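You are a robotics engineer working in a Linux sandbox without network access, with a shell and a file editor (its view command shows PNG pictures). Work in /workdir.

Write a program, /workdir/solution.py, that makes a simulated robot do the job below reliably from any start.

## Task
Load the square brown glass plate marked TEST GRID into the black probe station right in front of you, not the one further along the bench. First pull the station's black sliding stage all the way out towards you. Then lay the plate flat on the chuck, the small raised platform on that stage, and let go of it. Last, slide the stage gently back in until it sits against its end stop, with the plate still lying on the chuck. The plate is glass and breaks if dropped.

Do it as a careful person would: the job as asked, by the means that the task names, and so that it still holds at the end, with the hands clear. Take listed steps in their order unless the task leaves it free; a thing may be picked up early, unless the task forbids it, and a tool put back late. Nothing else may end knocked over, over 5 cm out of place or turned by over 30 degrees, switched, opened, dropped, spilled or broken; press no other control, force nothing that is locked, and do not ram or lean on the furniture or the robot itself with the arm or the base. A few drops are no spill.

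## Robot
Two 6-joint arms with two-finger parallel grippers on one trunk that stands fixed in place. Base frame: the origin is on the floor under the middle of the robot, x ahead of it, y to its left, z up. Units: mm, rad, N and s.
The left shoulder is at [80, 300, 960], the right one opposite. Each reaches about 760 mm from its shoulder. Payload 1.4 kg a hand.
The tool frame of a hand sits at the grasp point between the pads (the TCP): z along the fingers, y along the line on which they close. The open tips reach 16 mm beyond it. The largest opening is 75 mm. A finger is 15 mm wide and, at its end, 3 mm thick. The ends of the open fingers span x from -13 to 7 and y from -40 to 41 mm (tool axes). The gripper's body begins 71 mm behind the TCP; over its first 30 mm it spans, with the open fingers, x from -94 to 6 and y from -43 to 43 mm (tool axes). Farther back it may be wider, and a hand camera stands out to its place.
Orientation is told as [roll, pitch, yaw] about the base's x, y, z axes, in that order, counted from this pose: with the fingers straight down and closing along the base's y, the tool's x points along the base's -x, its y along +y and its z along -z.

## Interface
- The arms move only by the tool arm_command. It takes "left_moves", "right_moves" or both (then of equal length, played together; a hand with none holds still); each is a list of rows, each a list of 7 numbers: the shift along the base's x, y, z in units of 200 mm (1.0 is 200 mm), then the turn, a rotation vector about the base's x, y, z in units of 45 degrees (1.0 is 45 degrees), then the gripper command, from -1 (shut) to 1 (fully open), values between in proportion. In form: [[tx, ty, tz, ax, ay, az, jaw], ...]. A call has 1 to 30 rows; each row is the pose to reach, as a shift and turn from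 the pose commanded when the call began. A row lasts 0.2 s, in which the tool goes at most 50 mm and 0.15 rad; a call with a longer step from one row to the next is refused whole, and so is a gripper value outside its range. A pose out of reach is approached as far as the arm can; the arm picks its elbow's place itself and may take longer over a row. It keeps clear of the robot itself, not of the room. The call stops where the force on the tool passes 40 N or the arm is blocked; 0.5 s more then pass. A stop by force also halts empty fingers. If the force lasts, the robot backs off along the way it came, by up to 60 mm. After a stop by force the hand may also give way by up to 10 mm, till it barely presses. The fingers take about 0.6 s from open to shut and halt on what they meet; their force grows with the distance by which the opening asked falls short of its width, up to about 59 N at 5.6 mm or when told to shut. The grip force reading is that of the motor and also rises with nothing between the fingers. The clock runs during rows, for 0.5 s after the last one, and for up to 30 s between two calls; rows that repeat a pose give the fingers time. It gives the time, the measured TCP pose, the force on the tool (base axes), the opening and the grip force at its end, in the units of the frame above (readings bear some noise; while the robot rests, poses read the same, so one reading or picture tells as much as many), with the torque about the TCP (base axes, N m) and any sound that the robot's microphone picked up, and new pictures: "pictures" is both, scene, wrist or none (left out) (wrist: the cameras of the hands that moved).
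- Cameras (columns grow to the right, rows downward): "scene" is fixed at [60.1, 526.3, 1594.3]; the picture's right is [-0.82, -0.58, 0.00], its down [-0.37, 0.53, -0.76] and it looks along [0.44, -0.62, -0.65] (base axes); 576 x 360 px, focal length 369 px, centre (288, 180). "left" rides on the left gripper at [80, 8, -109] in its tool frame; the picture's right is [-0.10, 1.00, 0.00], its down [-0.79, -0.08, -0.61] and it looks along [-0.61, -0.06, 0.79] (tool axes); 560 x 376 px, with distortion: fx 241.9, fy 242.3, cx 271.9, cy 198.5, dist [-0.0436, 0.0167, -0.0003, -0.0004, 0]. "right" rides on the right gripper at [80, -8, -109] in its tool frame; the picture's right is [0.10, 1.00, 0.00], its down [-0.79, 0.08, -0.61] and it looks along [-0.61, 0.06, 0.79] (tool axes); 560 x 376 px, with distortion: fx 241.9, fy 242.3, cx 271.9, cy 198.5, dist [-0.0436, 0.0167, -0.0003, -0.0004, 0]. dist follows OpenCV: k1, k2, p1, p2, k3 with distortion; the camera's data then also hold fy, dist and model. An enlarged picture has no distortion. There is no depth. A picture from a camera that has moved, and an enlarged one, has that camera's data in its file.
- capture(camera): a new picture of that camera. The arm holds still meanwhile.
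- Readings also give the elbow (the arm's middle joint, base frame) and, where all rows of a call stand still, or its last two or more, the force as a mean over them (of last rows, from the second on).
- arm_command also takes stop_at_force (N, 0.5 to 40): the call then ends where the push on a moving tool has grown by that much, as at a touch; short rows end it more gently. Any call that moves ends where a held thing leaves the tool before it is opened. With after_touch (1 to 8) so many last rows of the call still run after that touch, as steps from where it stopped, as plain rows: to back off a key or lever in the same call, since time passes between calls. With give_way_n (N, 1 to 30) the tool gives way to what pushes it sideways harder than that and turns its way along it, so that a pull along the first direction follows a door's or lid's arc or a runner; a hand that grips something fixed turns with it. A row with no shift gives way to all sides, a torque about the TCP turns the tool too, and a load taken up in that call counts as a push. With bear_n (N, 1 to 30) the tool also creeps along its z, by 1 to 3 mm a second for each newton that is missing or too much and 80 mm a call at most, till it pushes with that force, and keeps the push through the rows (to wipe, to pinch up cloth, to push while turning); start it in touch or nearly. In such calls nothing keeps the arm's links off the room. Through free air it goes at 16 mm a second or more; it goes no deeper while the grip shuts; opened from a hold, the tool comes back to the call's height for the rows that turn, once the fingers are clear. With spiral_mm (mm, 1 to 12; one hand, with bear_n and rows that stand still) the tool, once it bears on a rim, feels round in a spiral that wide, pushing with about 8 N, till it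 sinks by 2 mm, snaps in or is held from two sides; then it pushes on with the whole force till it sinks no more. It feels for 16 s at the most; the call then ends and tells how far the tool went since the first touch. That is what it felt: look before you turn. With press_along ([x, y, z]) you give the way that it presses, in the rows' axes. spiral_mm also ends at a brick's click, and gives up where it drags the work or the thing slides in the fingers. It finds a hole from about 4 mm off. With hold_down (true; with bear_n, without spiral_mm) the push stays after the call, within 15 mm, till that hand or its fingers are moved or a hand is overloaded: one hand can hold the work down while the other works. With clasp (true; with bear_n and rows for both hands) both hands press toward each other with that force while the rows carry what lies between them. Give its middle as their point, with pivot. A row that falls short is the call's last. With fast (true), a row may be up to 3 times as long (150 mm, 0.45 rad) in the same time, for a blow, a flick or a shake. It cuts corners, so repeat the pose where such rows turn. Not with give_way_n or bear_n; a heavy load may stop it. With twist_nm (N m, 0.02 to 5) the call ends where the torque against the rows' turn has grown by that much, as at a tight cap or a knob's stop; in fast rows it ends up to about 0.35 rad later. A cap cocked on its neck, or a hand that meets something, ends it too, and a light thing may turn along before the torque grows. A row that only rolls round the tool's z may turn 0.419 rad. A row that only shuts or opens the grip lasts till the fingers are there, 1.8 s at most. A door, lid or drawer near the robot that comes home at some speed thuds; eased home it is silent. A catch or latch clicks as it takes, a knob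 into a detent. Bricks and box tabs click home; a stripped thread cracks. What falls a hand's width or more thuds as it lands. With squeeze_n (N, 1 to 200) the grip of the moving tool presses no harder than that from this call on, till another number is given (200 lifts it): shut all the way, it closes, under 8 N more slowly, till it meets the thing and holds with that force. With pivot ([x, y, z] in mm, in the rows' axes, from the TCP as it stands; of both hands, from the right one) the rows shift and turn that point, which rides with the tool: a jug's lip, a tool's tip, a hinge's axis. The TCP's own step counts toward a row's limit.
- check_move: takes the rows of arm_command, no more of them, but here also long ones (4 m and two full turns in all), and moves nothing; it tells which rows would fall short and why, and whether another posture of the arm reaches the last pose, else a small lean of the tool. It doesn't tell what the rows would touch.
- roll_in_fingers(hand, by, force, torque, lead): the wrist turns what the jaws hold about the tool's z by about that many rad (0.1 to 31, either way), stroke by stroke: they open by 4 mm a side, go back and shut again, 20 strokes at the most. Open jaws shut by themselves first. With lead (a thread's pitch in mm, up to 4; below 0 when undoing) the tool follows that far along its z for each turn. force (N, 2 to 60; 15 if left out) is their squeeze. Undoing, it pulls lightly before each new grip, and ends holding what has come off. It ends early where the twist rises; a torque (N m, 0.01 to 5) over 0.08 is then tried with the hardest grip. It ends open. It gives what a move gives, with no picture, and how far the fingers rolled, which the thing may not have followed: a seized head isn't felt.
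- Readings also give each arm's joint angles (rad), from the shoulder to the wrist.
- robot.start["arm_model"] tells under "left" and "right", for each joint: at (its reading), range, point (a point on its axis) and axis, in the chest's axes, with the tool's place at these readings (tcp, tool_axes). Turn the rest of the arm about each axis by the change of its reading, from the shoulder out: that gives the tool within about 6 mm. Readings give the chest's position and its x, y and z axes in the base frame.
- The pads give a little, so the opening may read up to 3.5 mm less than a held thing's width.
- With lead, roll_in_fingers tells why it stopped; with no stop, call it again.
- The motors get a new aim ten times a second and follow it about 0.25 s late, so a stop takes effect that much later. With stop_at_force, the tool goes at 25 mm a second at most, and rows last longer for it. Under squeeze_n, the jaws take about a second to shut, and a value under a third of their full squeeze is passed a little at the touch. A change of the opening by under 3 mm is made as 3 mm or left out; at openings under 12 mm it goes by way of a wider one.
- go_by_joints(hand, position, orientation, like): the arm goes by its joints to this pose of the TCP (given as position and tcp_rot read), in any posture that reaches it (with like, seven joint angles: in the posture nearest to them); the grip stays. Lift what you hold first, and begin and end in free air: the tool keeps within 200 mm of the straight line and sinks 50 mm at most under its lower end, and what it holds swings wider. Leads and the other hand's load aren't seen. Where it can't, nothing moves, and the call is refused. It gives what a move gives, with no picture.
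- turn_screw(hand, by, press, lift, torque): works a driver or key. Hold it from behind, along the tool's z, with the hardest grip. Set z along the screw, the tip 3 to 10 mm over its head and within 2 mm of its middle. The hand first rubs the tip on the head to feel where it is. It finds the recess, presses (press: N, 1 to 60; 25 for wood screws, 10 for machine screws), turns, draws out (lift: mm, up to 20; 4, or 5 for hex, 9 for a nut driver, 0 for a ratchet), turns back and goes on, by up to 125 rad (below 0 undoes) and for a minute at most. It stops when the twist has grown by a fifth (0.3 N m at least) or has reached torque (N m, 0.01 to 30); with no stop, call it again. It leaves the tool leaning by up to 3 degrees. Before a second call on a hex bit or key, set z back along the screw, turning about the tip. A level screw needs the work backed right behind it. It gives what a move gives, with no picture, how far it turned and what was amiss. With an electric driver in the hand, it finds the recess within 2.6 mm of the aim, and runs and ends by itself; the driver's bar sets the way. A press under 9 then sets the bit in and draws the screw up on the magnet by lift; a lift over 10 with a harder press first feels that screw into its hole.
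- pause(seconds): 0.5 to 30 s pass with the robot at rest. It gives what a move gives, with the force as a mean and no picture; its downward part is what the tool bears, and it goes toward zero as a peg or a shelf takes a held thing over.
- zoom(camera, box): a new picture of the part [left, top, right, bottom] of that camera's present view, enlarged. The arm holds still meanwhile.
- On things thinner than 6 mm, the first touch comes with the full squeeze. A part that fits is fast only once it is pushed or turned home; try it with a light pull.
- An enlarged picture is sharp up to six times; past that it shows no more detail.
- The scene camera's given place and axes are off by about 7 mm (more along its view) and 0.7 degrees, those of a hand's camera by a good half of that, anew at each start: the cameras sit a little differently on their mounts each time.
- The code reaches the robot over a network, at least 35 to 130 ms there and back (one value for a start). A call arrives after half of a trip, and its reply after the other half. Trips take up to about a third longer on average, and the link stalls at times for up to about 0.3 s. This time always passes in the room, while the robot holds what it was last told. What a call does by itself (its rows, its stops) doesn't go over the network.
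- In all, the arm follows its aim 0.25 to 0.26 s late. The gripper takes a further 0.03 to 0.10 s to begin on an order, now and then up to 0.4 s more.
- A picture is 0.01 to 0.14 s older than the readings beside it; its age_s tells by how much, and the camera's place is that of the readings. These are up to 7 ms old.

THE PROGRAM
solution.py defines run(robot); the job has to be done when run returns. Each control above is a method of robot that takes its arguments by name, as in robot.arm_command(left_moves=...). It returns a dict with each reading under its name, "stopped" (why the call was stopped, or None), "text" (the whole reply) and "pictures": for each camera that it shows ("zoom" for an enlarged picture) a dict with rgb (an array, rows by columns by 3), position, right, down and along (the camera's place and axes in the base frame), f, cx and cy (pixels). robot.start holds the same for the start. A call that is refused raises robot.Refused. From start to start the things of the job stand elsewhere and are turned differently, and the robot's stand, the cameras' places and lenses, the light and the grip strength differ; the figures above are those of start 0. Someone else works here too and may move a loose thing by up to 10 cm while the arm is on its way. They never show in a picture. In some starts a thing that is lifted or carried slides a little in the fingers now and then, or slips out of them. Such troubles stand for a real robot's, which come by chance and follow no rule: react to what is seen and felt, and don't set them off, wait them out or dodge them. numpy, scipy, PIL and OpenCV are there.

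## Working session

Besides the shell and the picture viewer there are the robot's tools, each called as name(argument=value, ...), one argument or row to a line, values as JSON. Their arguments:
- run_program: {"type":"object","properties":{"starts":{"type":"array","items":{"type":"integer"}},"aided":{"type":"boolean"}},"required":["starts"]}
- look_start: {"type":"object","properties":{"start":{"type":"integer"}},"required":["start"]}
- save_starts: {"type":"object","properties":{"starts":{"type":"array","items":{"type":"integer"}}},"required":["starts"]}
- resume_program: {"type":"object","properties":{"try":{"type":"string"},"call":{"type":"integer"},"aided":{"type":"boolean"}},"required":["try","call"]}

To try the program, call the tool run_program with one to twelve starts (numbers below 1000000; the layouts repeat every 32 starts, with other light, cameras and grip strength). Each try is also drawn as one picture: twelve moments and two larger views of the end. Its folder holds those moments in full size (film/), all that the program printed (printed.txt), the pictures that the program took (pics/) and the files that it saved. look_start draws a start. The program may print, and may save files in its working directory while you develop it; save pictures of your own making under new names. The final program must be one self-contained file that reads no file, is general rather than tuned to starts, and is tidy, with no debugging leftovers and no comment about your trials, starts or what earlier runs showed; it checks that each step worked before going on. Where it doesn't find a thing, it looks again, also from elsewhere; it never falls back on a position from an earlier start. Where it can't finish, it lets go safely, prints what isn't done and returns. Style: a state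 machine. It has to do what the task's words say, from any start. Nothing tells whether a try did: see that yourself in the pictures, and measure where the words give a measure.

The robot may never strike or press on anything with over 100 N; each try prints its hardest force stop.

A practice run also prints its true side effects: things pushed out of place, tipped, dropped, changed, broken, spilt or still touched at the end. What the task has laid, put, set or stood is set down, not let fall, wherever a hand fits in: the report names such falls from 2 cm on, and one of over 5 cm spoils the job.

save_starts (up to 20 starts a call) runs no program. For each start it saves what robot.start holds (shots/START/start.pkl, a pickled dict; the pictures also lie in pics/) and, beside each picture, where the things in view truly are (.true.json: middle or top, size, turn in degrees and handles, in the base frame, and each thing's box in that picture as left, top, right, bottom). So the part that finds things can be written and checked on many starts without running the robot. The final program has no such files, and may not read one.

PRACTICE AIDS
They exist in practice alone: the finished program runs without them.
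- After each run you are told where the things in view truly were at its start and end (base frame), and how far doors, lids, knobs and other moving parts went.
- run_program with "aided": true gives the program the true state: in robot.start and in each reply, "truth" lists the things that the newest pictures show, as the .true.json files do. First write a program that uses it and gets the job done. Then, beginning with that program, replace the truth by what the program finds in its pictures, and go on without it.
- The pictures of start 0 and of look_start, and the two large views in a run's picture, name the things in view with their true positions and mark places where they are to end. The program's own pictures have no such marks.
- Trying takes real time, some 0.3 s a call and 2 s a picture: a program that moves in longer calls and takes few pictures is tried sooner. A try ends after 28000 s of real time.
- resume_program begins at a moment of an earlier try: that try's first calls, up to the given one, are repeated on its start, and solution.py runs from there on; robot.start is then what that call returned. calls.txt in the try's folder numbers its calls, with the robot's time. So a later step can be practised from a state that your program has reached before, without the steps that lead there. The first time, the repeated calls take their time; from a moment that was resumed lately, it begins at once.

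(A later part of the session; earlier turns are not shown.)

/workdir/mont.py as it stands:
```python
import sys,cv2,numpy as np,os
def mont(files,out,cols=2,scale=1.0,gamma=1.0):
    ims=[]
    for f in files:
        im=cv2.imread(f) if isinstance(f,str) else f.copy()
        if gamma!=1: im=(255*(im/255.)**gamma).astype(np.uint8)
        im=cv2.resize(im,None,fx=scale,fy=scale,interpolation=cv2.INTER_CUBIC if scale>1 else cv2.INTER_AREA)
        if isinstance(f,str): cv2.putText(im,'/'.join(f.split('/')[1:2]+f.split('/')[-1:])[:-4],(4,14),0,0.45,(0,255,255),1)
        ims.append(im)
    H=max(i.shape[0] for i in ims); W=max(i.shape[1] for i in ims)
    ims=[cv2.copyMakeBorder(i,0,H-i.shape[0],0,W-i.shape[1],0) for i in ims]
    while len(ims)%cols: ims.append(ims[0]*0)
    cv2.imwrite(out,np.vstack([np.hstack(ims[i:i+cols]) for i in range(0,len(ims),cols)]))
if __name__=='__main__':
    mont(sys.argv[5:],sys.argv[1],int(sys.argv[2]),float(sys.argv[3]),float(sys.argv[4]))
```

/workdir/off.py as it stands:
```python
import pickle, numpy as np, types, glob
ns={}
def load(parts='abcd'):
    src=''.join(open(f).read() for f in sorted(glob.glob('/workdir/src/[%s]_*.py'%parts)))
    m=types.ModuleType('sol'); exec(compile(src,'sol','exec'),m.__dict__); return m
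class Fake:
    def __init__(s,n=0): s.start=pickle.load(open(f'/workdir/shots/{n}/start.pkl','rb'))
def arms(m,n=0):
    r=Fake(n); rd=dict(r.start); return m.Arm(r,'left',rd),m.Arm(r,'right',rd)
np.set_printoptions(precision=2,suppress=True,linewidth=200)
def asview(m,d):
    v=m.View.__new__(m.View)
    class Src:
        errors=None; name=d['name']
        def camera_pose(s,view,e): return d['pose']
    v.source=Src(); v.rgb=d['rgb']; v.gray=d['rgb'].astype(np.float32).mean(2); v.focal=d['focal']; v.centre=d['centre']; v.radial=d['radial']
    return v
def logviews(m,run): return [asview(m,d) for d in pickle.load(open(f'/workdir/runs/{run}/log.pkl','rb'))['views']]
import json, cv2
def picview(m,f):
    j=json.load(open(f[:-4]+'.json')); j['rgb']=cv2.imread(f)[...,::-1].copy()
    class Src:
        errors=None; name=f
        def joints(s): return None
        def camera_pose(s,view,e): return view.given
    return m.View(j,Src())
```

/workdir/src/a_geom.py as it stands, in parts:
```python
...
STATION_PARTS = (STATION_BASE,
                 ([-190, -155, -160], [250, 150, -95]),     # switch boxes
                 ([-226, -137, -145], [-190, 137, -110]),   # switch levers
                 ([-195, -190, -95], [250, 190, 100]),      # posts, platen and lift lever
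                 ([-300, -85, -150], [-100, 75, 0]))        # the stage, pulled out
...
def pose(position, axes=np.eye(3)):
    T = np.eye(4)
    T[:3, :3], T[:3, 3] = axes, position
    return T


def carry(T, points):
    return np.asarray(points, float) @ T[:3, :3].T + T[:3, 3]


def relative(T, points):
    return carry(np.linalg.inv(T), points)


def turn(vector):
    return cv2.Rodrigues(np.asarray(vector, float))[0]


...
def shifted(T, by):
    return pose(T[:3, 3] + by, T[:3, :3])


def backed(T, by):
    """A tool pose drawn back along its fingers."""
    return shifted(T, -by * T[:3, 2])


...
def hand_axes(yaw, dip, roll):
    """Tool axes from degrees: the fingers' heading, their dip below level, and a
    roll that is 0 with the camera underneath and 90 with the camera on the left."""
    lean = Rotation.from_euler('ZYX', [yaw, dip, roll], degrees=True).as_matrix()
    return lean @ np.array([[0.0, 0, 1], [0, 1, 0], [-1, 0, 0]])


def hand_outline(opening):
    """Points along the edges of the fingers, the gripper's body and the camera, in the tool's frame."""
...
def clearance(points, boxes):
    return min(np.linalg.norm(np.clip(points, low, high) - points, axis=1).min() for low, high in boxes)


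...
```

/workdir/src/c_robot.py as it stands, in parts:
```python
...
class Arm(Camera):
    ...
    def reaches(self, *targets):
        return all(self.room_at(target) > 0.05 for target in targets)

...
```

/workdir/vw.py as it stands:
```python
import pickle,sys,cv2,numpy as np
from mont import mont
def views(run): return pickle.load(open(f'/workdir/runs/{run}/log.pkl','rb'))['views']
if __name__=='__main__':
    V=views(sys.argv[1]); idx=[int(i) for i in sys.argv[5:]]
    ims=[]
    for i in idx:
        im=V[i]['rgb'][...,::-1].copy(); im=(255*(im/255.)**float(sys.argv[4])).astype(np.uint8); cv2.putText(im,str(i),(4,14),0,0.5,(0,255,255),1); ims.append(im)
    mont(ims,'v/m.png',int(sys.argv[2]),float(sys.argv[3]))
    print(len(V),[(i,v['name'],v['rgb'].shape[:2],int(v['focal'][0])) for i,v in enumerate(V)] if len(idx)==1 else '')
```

View /workdir/v/m.png

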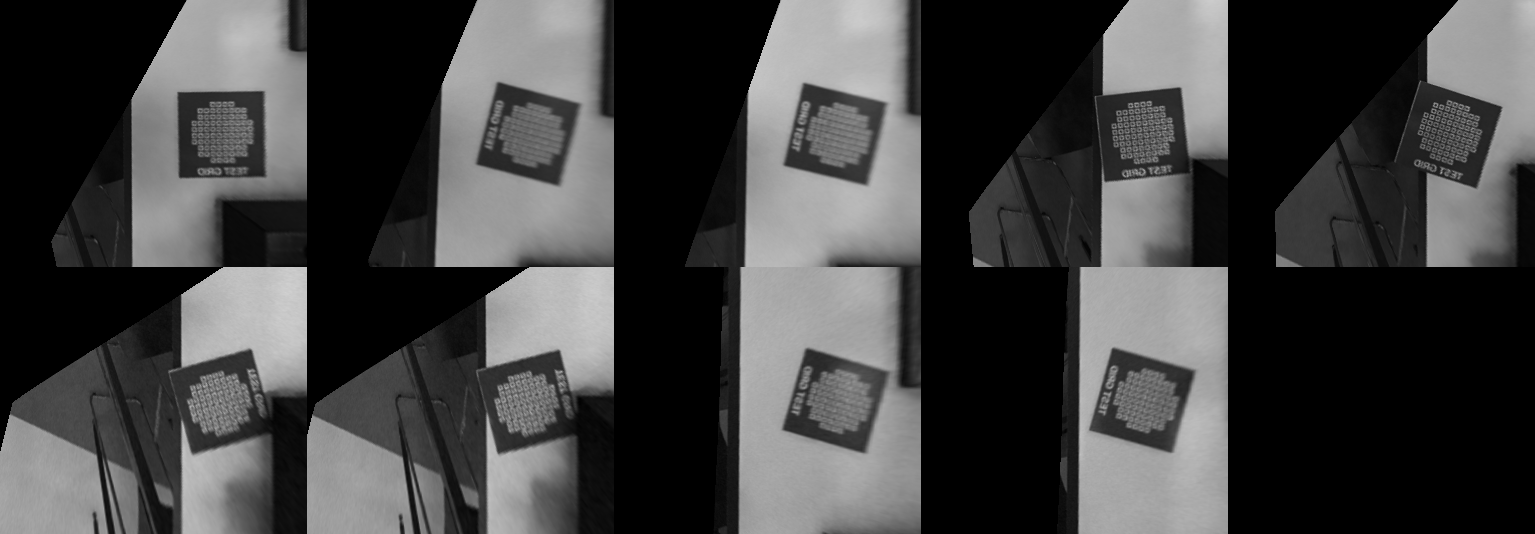

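```bash
cd /workdir && cat > t30.py <<'E'
from off import *
m=load(); L,R=arms(m)
for y in (-10,40,90):
  for x in (810,):
    st=m.pose([x,y,1105.])
    out=[]
    for yaw in (-12,-20):
      row=[]
      for dip in (32,30,28,26,24,22,20,18,15):
        axes=m.turn([0,np.radians(dip),0])@m.hand_axes(yaw,0,90)
        g=m.backed(st@m.pose(m.HANDLE,axes),4)
        d=-30
        while d<80 and L.reaches(m.shifted(g,[d,0,0])): d+=2
        gap=m.clearance(m.relative(st,m.carry(g,m.hand_outline(45))),m.STATION_PARTS[:3])
        row.append('%d:%d(%.0f)'%(dip,d-2,gap))
      print(x,y,yaw,' '.join(row))
print(L.limits)
E
python3 t30.py; grep -n -A45 'done check_laid' runs/016_start7/notes.txt | cut -c1-150 | head -60
```

```text
810 -10 -12 32:-24(0) 30:-16(0) 28:-8(0) 26:-2(0) 24:4(0) 22:12(0) 20:18(0) 18:22(0) 15:30(0)
810 -10 -20 32:-6(0) 30:0(0) 28:8(0) 26:14(0) 24:20(0) 22:26(0) 20:32(0) 18:38(0) 15:44(0)
810 40 -12 32:6(0) 30:12(0) 28:20(0) 26:26(0) 24:32(0) 22:38(0) 20:44(0) 18:50(0) 15:56(0)
810 40 -20 32:18(0) 30:26(0) 28:32(0) 26:40(0) 24:46(0) 22:50(0) 20:56(0) 18:62(0) 15:68(0)
810 90 -12 32:28(0) 30:36(0) 28:42(0) 26:48(0) 24:54(0) 22:60(0) 20:66(0) 18:72(0) 15:78(0)
810 90 -20 32:38(0) 30:44(0) 28:52(0) 26:58(0) 24:64(0) 22:70(0) 20:74(0) 18:78(0) 15:78(0)
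[[-2.58  3.02]
 [-1.54  2.06]
 [ 0.03  3.05]
 [-1.54  1.54]
 [ 0.03  3.11]
 [-2.06  2.06]]
177:== done check_laid t185 out 190.0 [0.2 0.3 1.5]
178-  handle [520.3  63.  999. ] dip 31
179-    . l 7 t187 [ 480.4   74.  1024.7] lag [ 0.3 -1.2 -1. ] [0.1 0.3 0.3] F [-2.3  2.7  0. ] gap 44.8 0.1 
180-    . l 1 t188 [ 481.9   73.9 1022.1] lag [ 1.  -1.7  0.2] [0.  0.1 0.1] F [-2.5  1.9  0.5] gap 44.8 0.1 
181-    . l 3 t189 [ 499.8   68.6 1007.7] lag [ 3.8 -1.4  1.8] [-0.3 -0.5 -0.1] F [-5.8  3.9 -0.3] gap 44.8 0.1 
182-    . l 1 t190 [ 504.1   67.1 1010.9] lag [ 3.5 -1.5  0.3] [-0.3 -0.2  0. ] F [-5.7  2.9 -2.5] gap 44.8 0.1 
183-    . l 2 t191 [ 520.4   63.6 1000.7] lag [ 3.7 -2.   0. ] [-0.3 -0.4  0.1] F [-4.4  2.3 -1.1] gap 44.8 0.1 
184-    . l 3 t192 [520.3  63.4 998.7] lag [ 3.8 -1.7  2.1] [-0.1 -0.8  0. ] F [-3.7  1.4 -0.2] gap 9.7 49.6 
185-    . l 20 t197 [697.1  65.7 998.8] lag [ 4.8 -3.3  2.1] [-0.1 -1.4 -0.8] F [-15.6   8.3  -0.8] gap 9.7 50.1 
186-    . l 2 t198 [700.   65.8 999.4] lag [ 5.5 -3.5  1.6] [-0.1 -1.4 -0.8] F [-12.    5.2   0.3] gap 9.7 50.0 
187-    . l 2 t199 [703.1  65.8 999.1] lag [ 5.9 -3.4  1.9] [-0.2 -1.4 -0.8] F [-15.6   8.   -1.3] gap 9.7 49.6 
188-    . l 2 t200 [707.4  65.6 999.4] lag [ 5.1 -3.1  1.6] [-0.2 -1.4 -0.8] F [-14.7   6.7  -0.5] gap 9.7 49.8 
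189-    . l 2 t201 [709.5  65.2 999.5] lag [ 6.4 -2.8  1.5] [-0.2 -1.4 -0.8] F [-16.4   7.1  -0.5] gap 9.7 50.2 
190-    . l 2 t202 [ 713.7   64.  1005.5] lag [ 5.9 -1.6 -4.6] [ 0.2 -0.7 -0.8] F [-11.8   5.2   0.6] gap 9.7 50.0 
191-  ! creep Trouble('the left hand cannot reach its next pose')
192-  ! push_stage Trouble('the left hand cannot reach its next pose')
193-    . r 1 t203 [ 330.4 -518.9 1079.5] lag [-0.5 -1.1  2.1] [ 0.1  0.  -0.2] F [ 0.7 -0.2 -1. ] gap 75.1 0.1 
194-    . r 3 t204 [ 330.1 -519.4 1079.5] lag [-0.2 -0.6  2.1] [ 0.1 -0.  -0.1] F [-0.6  0.7 -2.3] gap 75.1 0.1 
195-    . r 1 t205 [ 330.  -519.4 1079.5] lag [ 0.  -0.5  0.6] [ 0.4  0.1 -0.1] F [-0.5  1.1 -2.8] gap 75.1 0.1 
196-    . l 2 t206 [ 713.8   63.4 1002.1] lag [-0.7  1.   0.7] [ 0.2  0.3 -0.2] F [ 8.9 -5.   2.4] gap 9.7 50.0 
197-    . l 3 t207 [713.5  63.1 998.8] lag [-0.5  1.3  4.1] [-0.  -0.1 -0. ] F [ 5.7 -3.   1. ] gap 37.5 0.1 
198-    . l 5 t209 [ 673.7   75.3 1028.4] lag [-2.  -1.1  0.9] [-0.1  0.   0.2] F [ 8.9 -3.1  2.1] gap 37.5 0.0 
199-    . l 5 t211 [ 632.4   86.1 1047.5] lag [-2.1 -1.8  8.4] [-0.7 -0.9  0.2] F [11.5 -6.4  3.1] gap 37.5 0.1 
200-    . l 5 t212 [ 593.    94.7 1079.2] lag [-3.4 -0.7  3.7] [-0.3 -0.1  0.4] F [ 8.2 -4.2  3.5] gap 37.5 0.1 
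201-    . l 5 t214 [ 552.5  103.1 1106.5] lag [-4.   0.8  2.9] [-0.1  0.3  0.2] F [ 5.  -2.5  1.4] gap 37.5 0.0 
202-    . l 7 t216 [ 342.1  201.  1133.8] lag [-2.  -1.1 -4. ] [0.7 0.6 0.1] F [ 1.  -0.1 -1.5] gap 37.5 0.1 
203-== done recover t216 out 190.0 [0.2 0.3 1.5]
204-    . l 7 t218 [ 418.3  122.1 1330.8] lag [ 1.7 -2.2 -0.8] [ 0.4  0.3 -0.2] F [-1.  -1.   1.2] gap 37.5 0.0 
205-  plate left v42 None [ 622.8   50.9 1101.4]
206-  plate left v43 None [ 622.8   50.9 1101.4]
207-    . l 3 t221 [ 411.6  100.  1238.3] lag [-1.6 -0.   1.6] [-0.7 -0.   0.3] F [ 3.8 -1.9  5.1] gap 37.5 0.0 
208-  plate left v44 None [ 622.8   50.9 1101.4]
209-  plate left v45 None [ 622.8   50.9 1101.4]
210-    . l 3 t223 [ 430.6   34.1 1267.6] lag [-0.7 -4.   2.3] [-0.1 -0.3  0.3] F [-4.   6.5 -6.2] gap 37.5 0.0 
211-  plate left v46 None [ 622.8   50.9 1101.4]
212-  plate left v47 None [ 622.8   50.9 1101.4]
213-    . l 4 t225 [ 420.8  117.6 1326.6] lag [-0.8  2.5  3.4] [-0.1 -0.  -0.1] F [-3.7  2.1 -7.3] gap 37.5 0.1 
214-  plate left v48 None [ 670.3   51.1 1101.4]
215-  plate left v49 None [ 670.3   51.1 1101.4]
216-    . l 3 t228 [ 410.6   98.2 1239.3] lag [-0.6  1.8  0.8] [-0.7 -0.3  0.1] F [ 3.5 -1.6  3.9] gap 37.5 0.0 
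217-  plate left v50 None [ 670.3   51.1 1101.4]
218-  plate left v51 None [ 670.3   51.1 1101.4]
219-    . l 3 t230 [ 429.4   33.1 1268.6] lag [ 0.5 -3.1  1.4] [-0.2 -0.3  0.4] F [-4.4  8.2 -6.4] gap 37.5 0.0 
220-  plate left v52 None [ 670.3   51.1 1101.4]
221-  plate left v53 None [ 670.3   51.1 1101.4]
222-    . l 4 t232 [ 422.3  116.6 1324.7] lag [-2.3  3.5  5.4] [-0.1 -0.2  0. ] F [-0.1  0.  -2.1] gap 37.5 0.0 
```

```bash
cd /workdir && grep -A22 '  handle' runs/016_start5/notes.txt | cut -c1-150 | head -24; grep -n 'capture left' runs/016_start5/notes.txt; ls runs/016_start5/film runs/016_start7/film; ls v | head -80; cat tab.py | head -20
```

```text
  handle [694.8  12.4 999.5] dip 28
    . l 9 t49 [ 545.8   48.2 1080.9] lag [ 3.2 -1.5 -0.5] [-0.6 -0.1 -0.3] F [-3.3  2.  -0.3] gap 45.0 0.0 
    . l 6 t50 [ 654.7   21.6 1027.6] lag [ 1.8 -0.2 -6.9] [ 0.9  0.6 -0.4] F [-8.7  4.3  0. ] gap 45.0 0.2 
    . l 1 t51 [ 656.2   21.7 1020.5] lag [ 1.9 -0.4 -6.6] [ 0.7  0.7 -0.3] F [-10.4   6.7  -2.4] gap 45.0 0.0 
    . l 3 t53 [ 677.2   16.1 1009.3] lag [ 2.3  0.1 -7.2] [ 0.9  0.8 -0.3] F [-14.    7.5  -2.2] gap 45.0 0.0 
    . l 2 t54 [ 696.4   11.1 1013.6] lag [  0.9   0.7 -21.4] [ 1.9  2.4 -0.4] F [-13.2   7.4  -1.7] gap 45.1 0.2 
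    . l 2 t55 [695.7  11.4 994.3] lag [ -0.2   1.9 -16.1] [ 1.3  1.9 -0.2] F [-13.6   8.6  -1.8] gap 45.1 0.8 
    . l 1 t56 [696.5  11.6 989.4] lag [-2.2  3.  -5.8] [ 0.6  1.2 -0.2] F [10.7 -7.2  2.4] gap 45.1 0.5 
    . l 1 t56 [693.4  13.7 990.9] lag [-1.2  1.9  3.1] [-0.2  0.1 -0.2] F [13.1 -9.2  2.6] gap 45.1 0.1 
    . l 1 t57 [693.7  12.9 994.8] lag [-0.4  1.6  7.9] [-0.6 -0.4 -0.2] F [13.  -8.2  1.1] gap 45.0 0.1 
    . l 1 t58 [ 694.7   13.3 1003. ] lag [-0.1  0.6  4.4] [-0.5 -0.2 -0.3] F [ 9.6 -6.9  1.7] gap 45.0 0.1 
    . l 1 t59 [694.4  13.  996.2] lag [0.2 0.1 7.8] [-0.7 -0.5 -0.3] F [ 6.6 -4.5  0.8] gap 45.0 0.1 
    . l 3 t60 [ 697.8   11.3 1005.5] lag [-2.6  1.5 -2. ] [ 0.5  1.2 -0.1] F [-1.   1.  -0.6] gap 9.8 52.5 
    . l 20 t65 [ 525.4   10.8 1004.7] lag [-8.5  0.6 -1.4] [0.5 0.9 0.3] F [ 8.8 -4.   0.6] gap 9.8 52.8 
    . l 2 t66 [ 521.3   10.8 1004.7] lag [-7.9  0.7 -1.3] [0.5 0.8 0.3] F [ 7.4 -3.6  0.6] gap 9.8 53.1 
    . l 2 t67 [ 518.7   10.8 1004.8] lag [-8.7  0.6 -1.5] [0.5 0.8 0.3] F [ 8.3 -3.8 -0.1] gap 9.8 53.0 
    . l 2 t68 [ 514.5   10.5 1004.9] lag [-8.1  0.9 -1.6] [0.4 0.8 0.2] F [ 7.  -3.3  0.8] gap 9.8 53.1 
    . l 2 t69 [ 510.9   10.8 1004.7] lag [-8.   0.6 -1.3] [0.4 0.8 0.2] F [ 6.3 -1.4  1.4] gap 9.8 52.6 
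    . l 2 t70 [ 507.5   10.5 1005. ] lag [-8.   0.8 -1.6] [0.4 0.8 0.2] F [ 9.9 -4.4 -0.2] gap 9.8 52.9 
    . l 2 t71 [ 504.    10.5 1004.9] lag [-8.1  0.8 -1.5] [0.4 0.8 0.2] F [ 6.6 -3.7  0.6] gap 9.8 53.2 
    . l 2 t72 [ 503.    10.7 1005. ] lag [-10.6   0.5  -1.8] [0.4 1.  0.2] F [10.4 -4.6 -0.1] gap 9.8 52.9 
    . l 2 t73 [ 502.8   10.5 1005.2] lag [-13.8   0.6  -2.1] [0.6 1.2 0.3] F [11.9 -5.6 -0.3] gap 9.8 52.4 
  creep True (3.5, np.float64(11.57993435540584), np.float64(29.57993435540584))
20:  capture left v8
46:  capture left v19
runs/016_start5/film:
00_0s.png
01_18s.png
02_38s.png
03_57s.png
04_76s.png
05_96s.png
06_115s.png
07_137s.png
08_155s.png
09_177s.png
10_208s.png
11_233s.png

runs/016_start7/film:
00_0s.png
01_17s.png
02_41s.png
03_62s.png
04_80s.png
05_107s.png
06_132s.png
07_166s.png
08_197s.png
09_230s.png
10_287s.png
11_326s.png
a.png
b.png
m.png
m0.png
m1.png
m2.png
m3.png
import json,glob,pickle,os
for s in sorted(int(x) for x in os.listdir('shots')):
    f=f'shots/{s}/pics/000_scene.true.json'
    if not os.path.exists(f): continue
    t={x['name']:x for x in json.load(open(f))['things']}
    d=pickle.load(open(f'shots/{s}/start.pkl','rb'))
    st=t.get('probe station 2 stage',{}); pm=t.get('photomask',{}); ch=t.get('probe station 2 chuck',{})
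    sc=d['pictures']['scene']
    print(s,'stage',st.get('centre'),st.get('handles'),st.get('axis'),st.get('now'),st.get('shut_open'),'| pm',pm.get('centre'),pm.get('yaw'),pm.get('size'),'| ch',ch.get('top'),ch.get('yaw'),ch.get('size'))
    print('     cam',sc['position'],sc['along'],sc['f'],d['chest position'],d['right_position'], [k for k in t if 'tester' not in k and 'ohm' not in k and k not in('photomask','probe station 2 stage','probe station 2 chuck','probe station 2 ring light switch')])
```

```bash
cd /workdir && python3 - <<'E'
from off import *
from mont import mont
m=load()
V=logviews(m,'016_start5'); v=V[19]
a=cv2.resize((255*(v.rgb[...,::-1]/255.)**.55).astype(np.uint8),None,fx=2,fy=2)
b=cv2.imread('runs/016_start5/film/03_57s.png'); print(b.shape)
b=(255*(b/255.)**.6).astype(np.uint8); b=cv2.resize(b,None,fx=752/b.shape[0],fy=752/b.shape[0])
cv2.imwrite('v/m.png',np.hstack([a[:,200:900],b]))
E
```

```text
(400, 640, 3)
```

View /workdir/v/m.png

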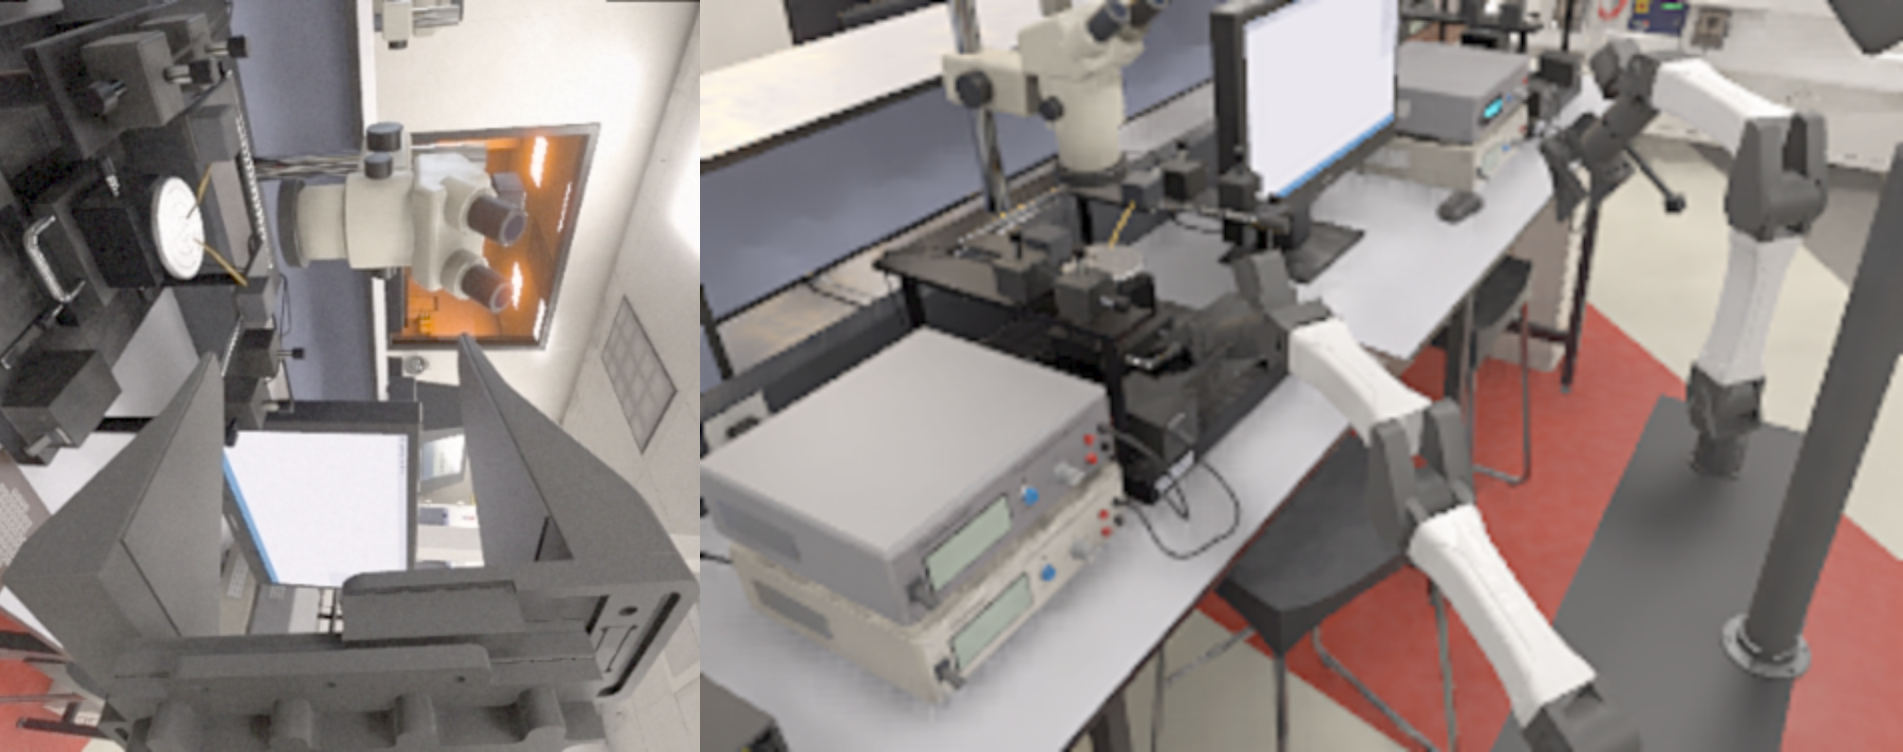

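```bash
cd /workdir && head -48 runs/016_start5/notes.txt | cut -c1-130; python3 vw.py 016_start5 5 0.7 0.8 0 1 2 3 4 5 6 7 8 9 10 11 12 13 14
```

```text
    . l 4 t1 [ 331.8  279.5 1000. ] lag [-1.8  0.5 -0. ] [ 0.4 -0.3  0.1] F [5.9 1.2 3.1] gap 75.0 0.1 
    . r 4 t3 [ 341.7 -300.8  989.4] lag [-1.7  0.8  0.6] [ 0.3 -0.1 -0.1] F [2.9 0.2 1. ] gap 75.0 0.0 
== done raise_hands t3 out 0.0 
    . r 6 t5 [ 399.3 -299.2 1087.2] lag [ 0.7 -0.8  2.8] [ 0.1 -1.   0.1] F [ 3.8 -0.1  2.7] gap 75.0 0.0 
  capture right v0
  plate right v1 [ 568.7 -222.   916.2] yaw 174.7 tilt [-2.9  0.9] 
  cal 1 [0]
    . r 9 t8 [ 399.9 -329.7 1073.8] lag [ 0.1 -0.3 -4. ] [1.  0.7 0. ] F [-0.2 -0.1  1.9] gap 75.0 0.0 
  plate right v2 [ 552.9 -220.4  902.1] yaw 173.7 tilt [-0.5 -0.2] 
  cal 2 [0, 0]
    . r 10 t11 [ 398.6 -398.4 1039.6] lag [ 1.3 -1.6  0.3] [ 0.4 -0.3  0.3] F [-2.8  4.3 -2.4] gap 75.0 0.0 
  plate right v3 [ 548.4 -220.7  900. ] yaw 173.4 tilt [0.4 0. ] 
  cal 4 [0, 0, 0]
    . r 11 t14 [ 330.8 -518.3 1074.9] lag [-1.  -1.6  5.2] [-0.5 -0.7 -0.5] F [ 1.9 -1.4  0.9] gap 75.0 0.0 
  plate scene v4 None [ 549.8 -222.2  902.5]
  plate scene v5 None [ 549.8 -222.2  902.5]
    . l 10 t18 [ 379.3  -25.1 1078.6] lag [ 0.7 -4.9  1.4] [-0.7 -0.2 -0.4] F [-3.9  2.  -0.6] gap 75.0 0.1 
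  plate left v6 None [ 549.8 -222.2  902.5]
  plate left v7 None [ 549.8 -222.2  902.5]
  capture left v8
  plate left v9 [ 561.3 -250.1  949.4] yaw 171.5 tilt [-5.   3.2] 
  cal 10 [0, 0, 0, 0]
    . l 9 t23 [ 368.1  -57.2 1070.7] lag [ 1.8 -2.8 -0.5] [ 0.1 -0.7 -0.3] F [-3.7  5.5 -5.2] gap 75.0 0.1 
  plate left v10 [ 548.5 -223.9  905. ] yaw 173.4 tilt [-0.2 -0.1] 
  cal 11 [0, 0, 0, 0, 0]
    . l 12 t27 [ 400.3  -40.9 1037.2] lag [-0.3  1.1  3. ] [-0.6 -0.3 -0.3] F [ 2.2 -4.6  0. ] gap 75.0 0.1 
  plate left v11 [ 546.7 -221.1  901.5] yaw 173.6 tilt [0. 0.] 
  cal 12 [0, 0, 0, 0, 0, 0]
    . l 4 t29 [ 329.1 -128.1 1021.2] lag [ 1.  -2.  -1.4] [0.4 0.1 0.4] F [-0.7  7.3 -1.9] gap 75.0 0.0 
  plate left v12 [ 549.3 -219.4  903.3] yaw 173.7 tilt [ 0.3 -0.1] 
  cal 15 [0, 0, 0, 0, 0, 0, 0]
    . l 10 t32 [ 341.3  198.6 1133.4] lag [-1.1  1.2 -3.5] [ 0.7  0.6 -0.4] F [ 0.2 -1.3  1.5] gap 75.0 0.1 
  plate scene v13 None [ 547.5 -219.5  904.8]
  plate scene v14 None [ 547.5 -219.5  904.8]
    . r 10 t36 [ 369.9 -280.6 1010.2] lag [ 0.1  0.6 -0.2] [-0.7 -0.4  0.7] F [ 2.8 -3.1  4.8] gap 75.0 0.0 
  plate right v15 [ 548.  -218.6  904.2] yaw 173.9 tilt [-0.1  0.2] 
  cal 20 [0, 0, 0, 0, 0, 0, 0, 0]
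    . r 7 t38 [ 398.6 -200.1 1039.3] lag [1.4 0.1 0.6] [-0.9  0.1 -0.1] F [-3.6 -4.3 -4.2] gap 75.0 0.2 
  plate right v16 [ 548.  -222.2  905.7] yaw 173.5 tilt [-0.   0.1] 
  cal 22 [0, 0, 0, 0, 0, 0, 0, 0, 0]
    . r 14 t43 [ 329.5 -519.2 1079.2] lag [ 0.5 -0.8  0.7] [ 0.5  0.  -0.1] F [-3.3  4.3 -5.3] gap 75.0 0.1 
  plate scene v17 None [ 548.1 -220.4  905.4]
  plate scene v18 None [ 548.1 -220.4  905.4]
== done calibrate t43 out 0.0 
    . l 7 t46 [ 420.   121.4 1331. ] lag [-0.  -1.5 -1.2] [0.7 0.1 0.2] F [-1.9  3.6 -3.8] gap 75.0 0.0 
  capture left v19
  chuck left v20 [ 797.3    0.4 1100.6] yaw 0.4 tilt [0. 0.] 
== done find_station t46 out 0.0 
142 
```

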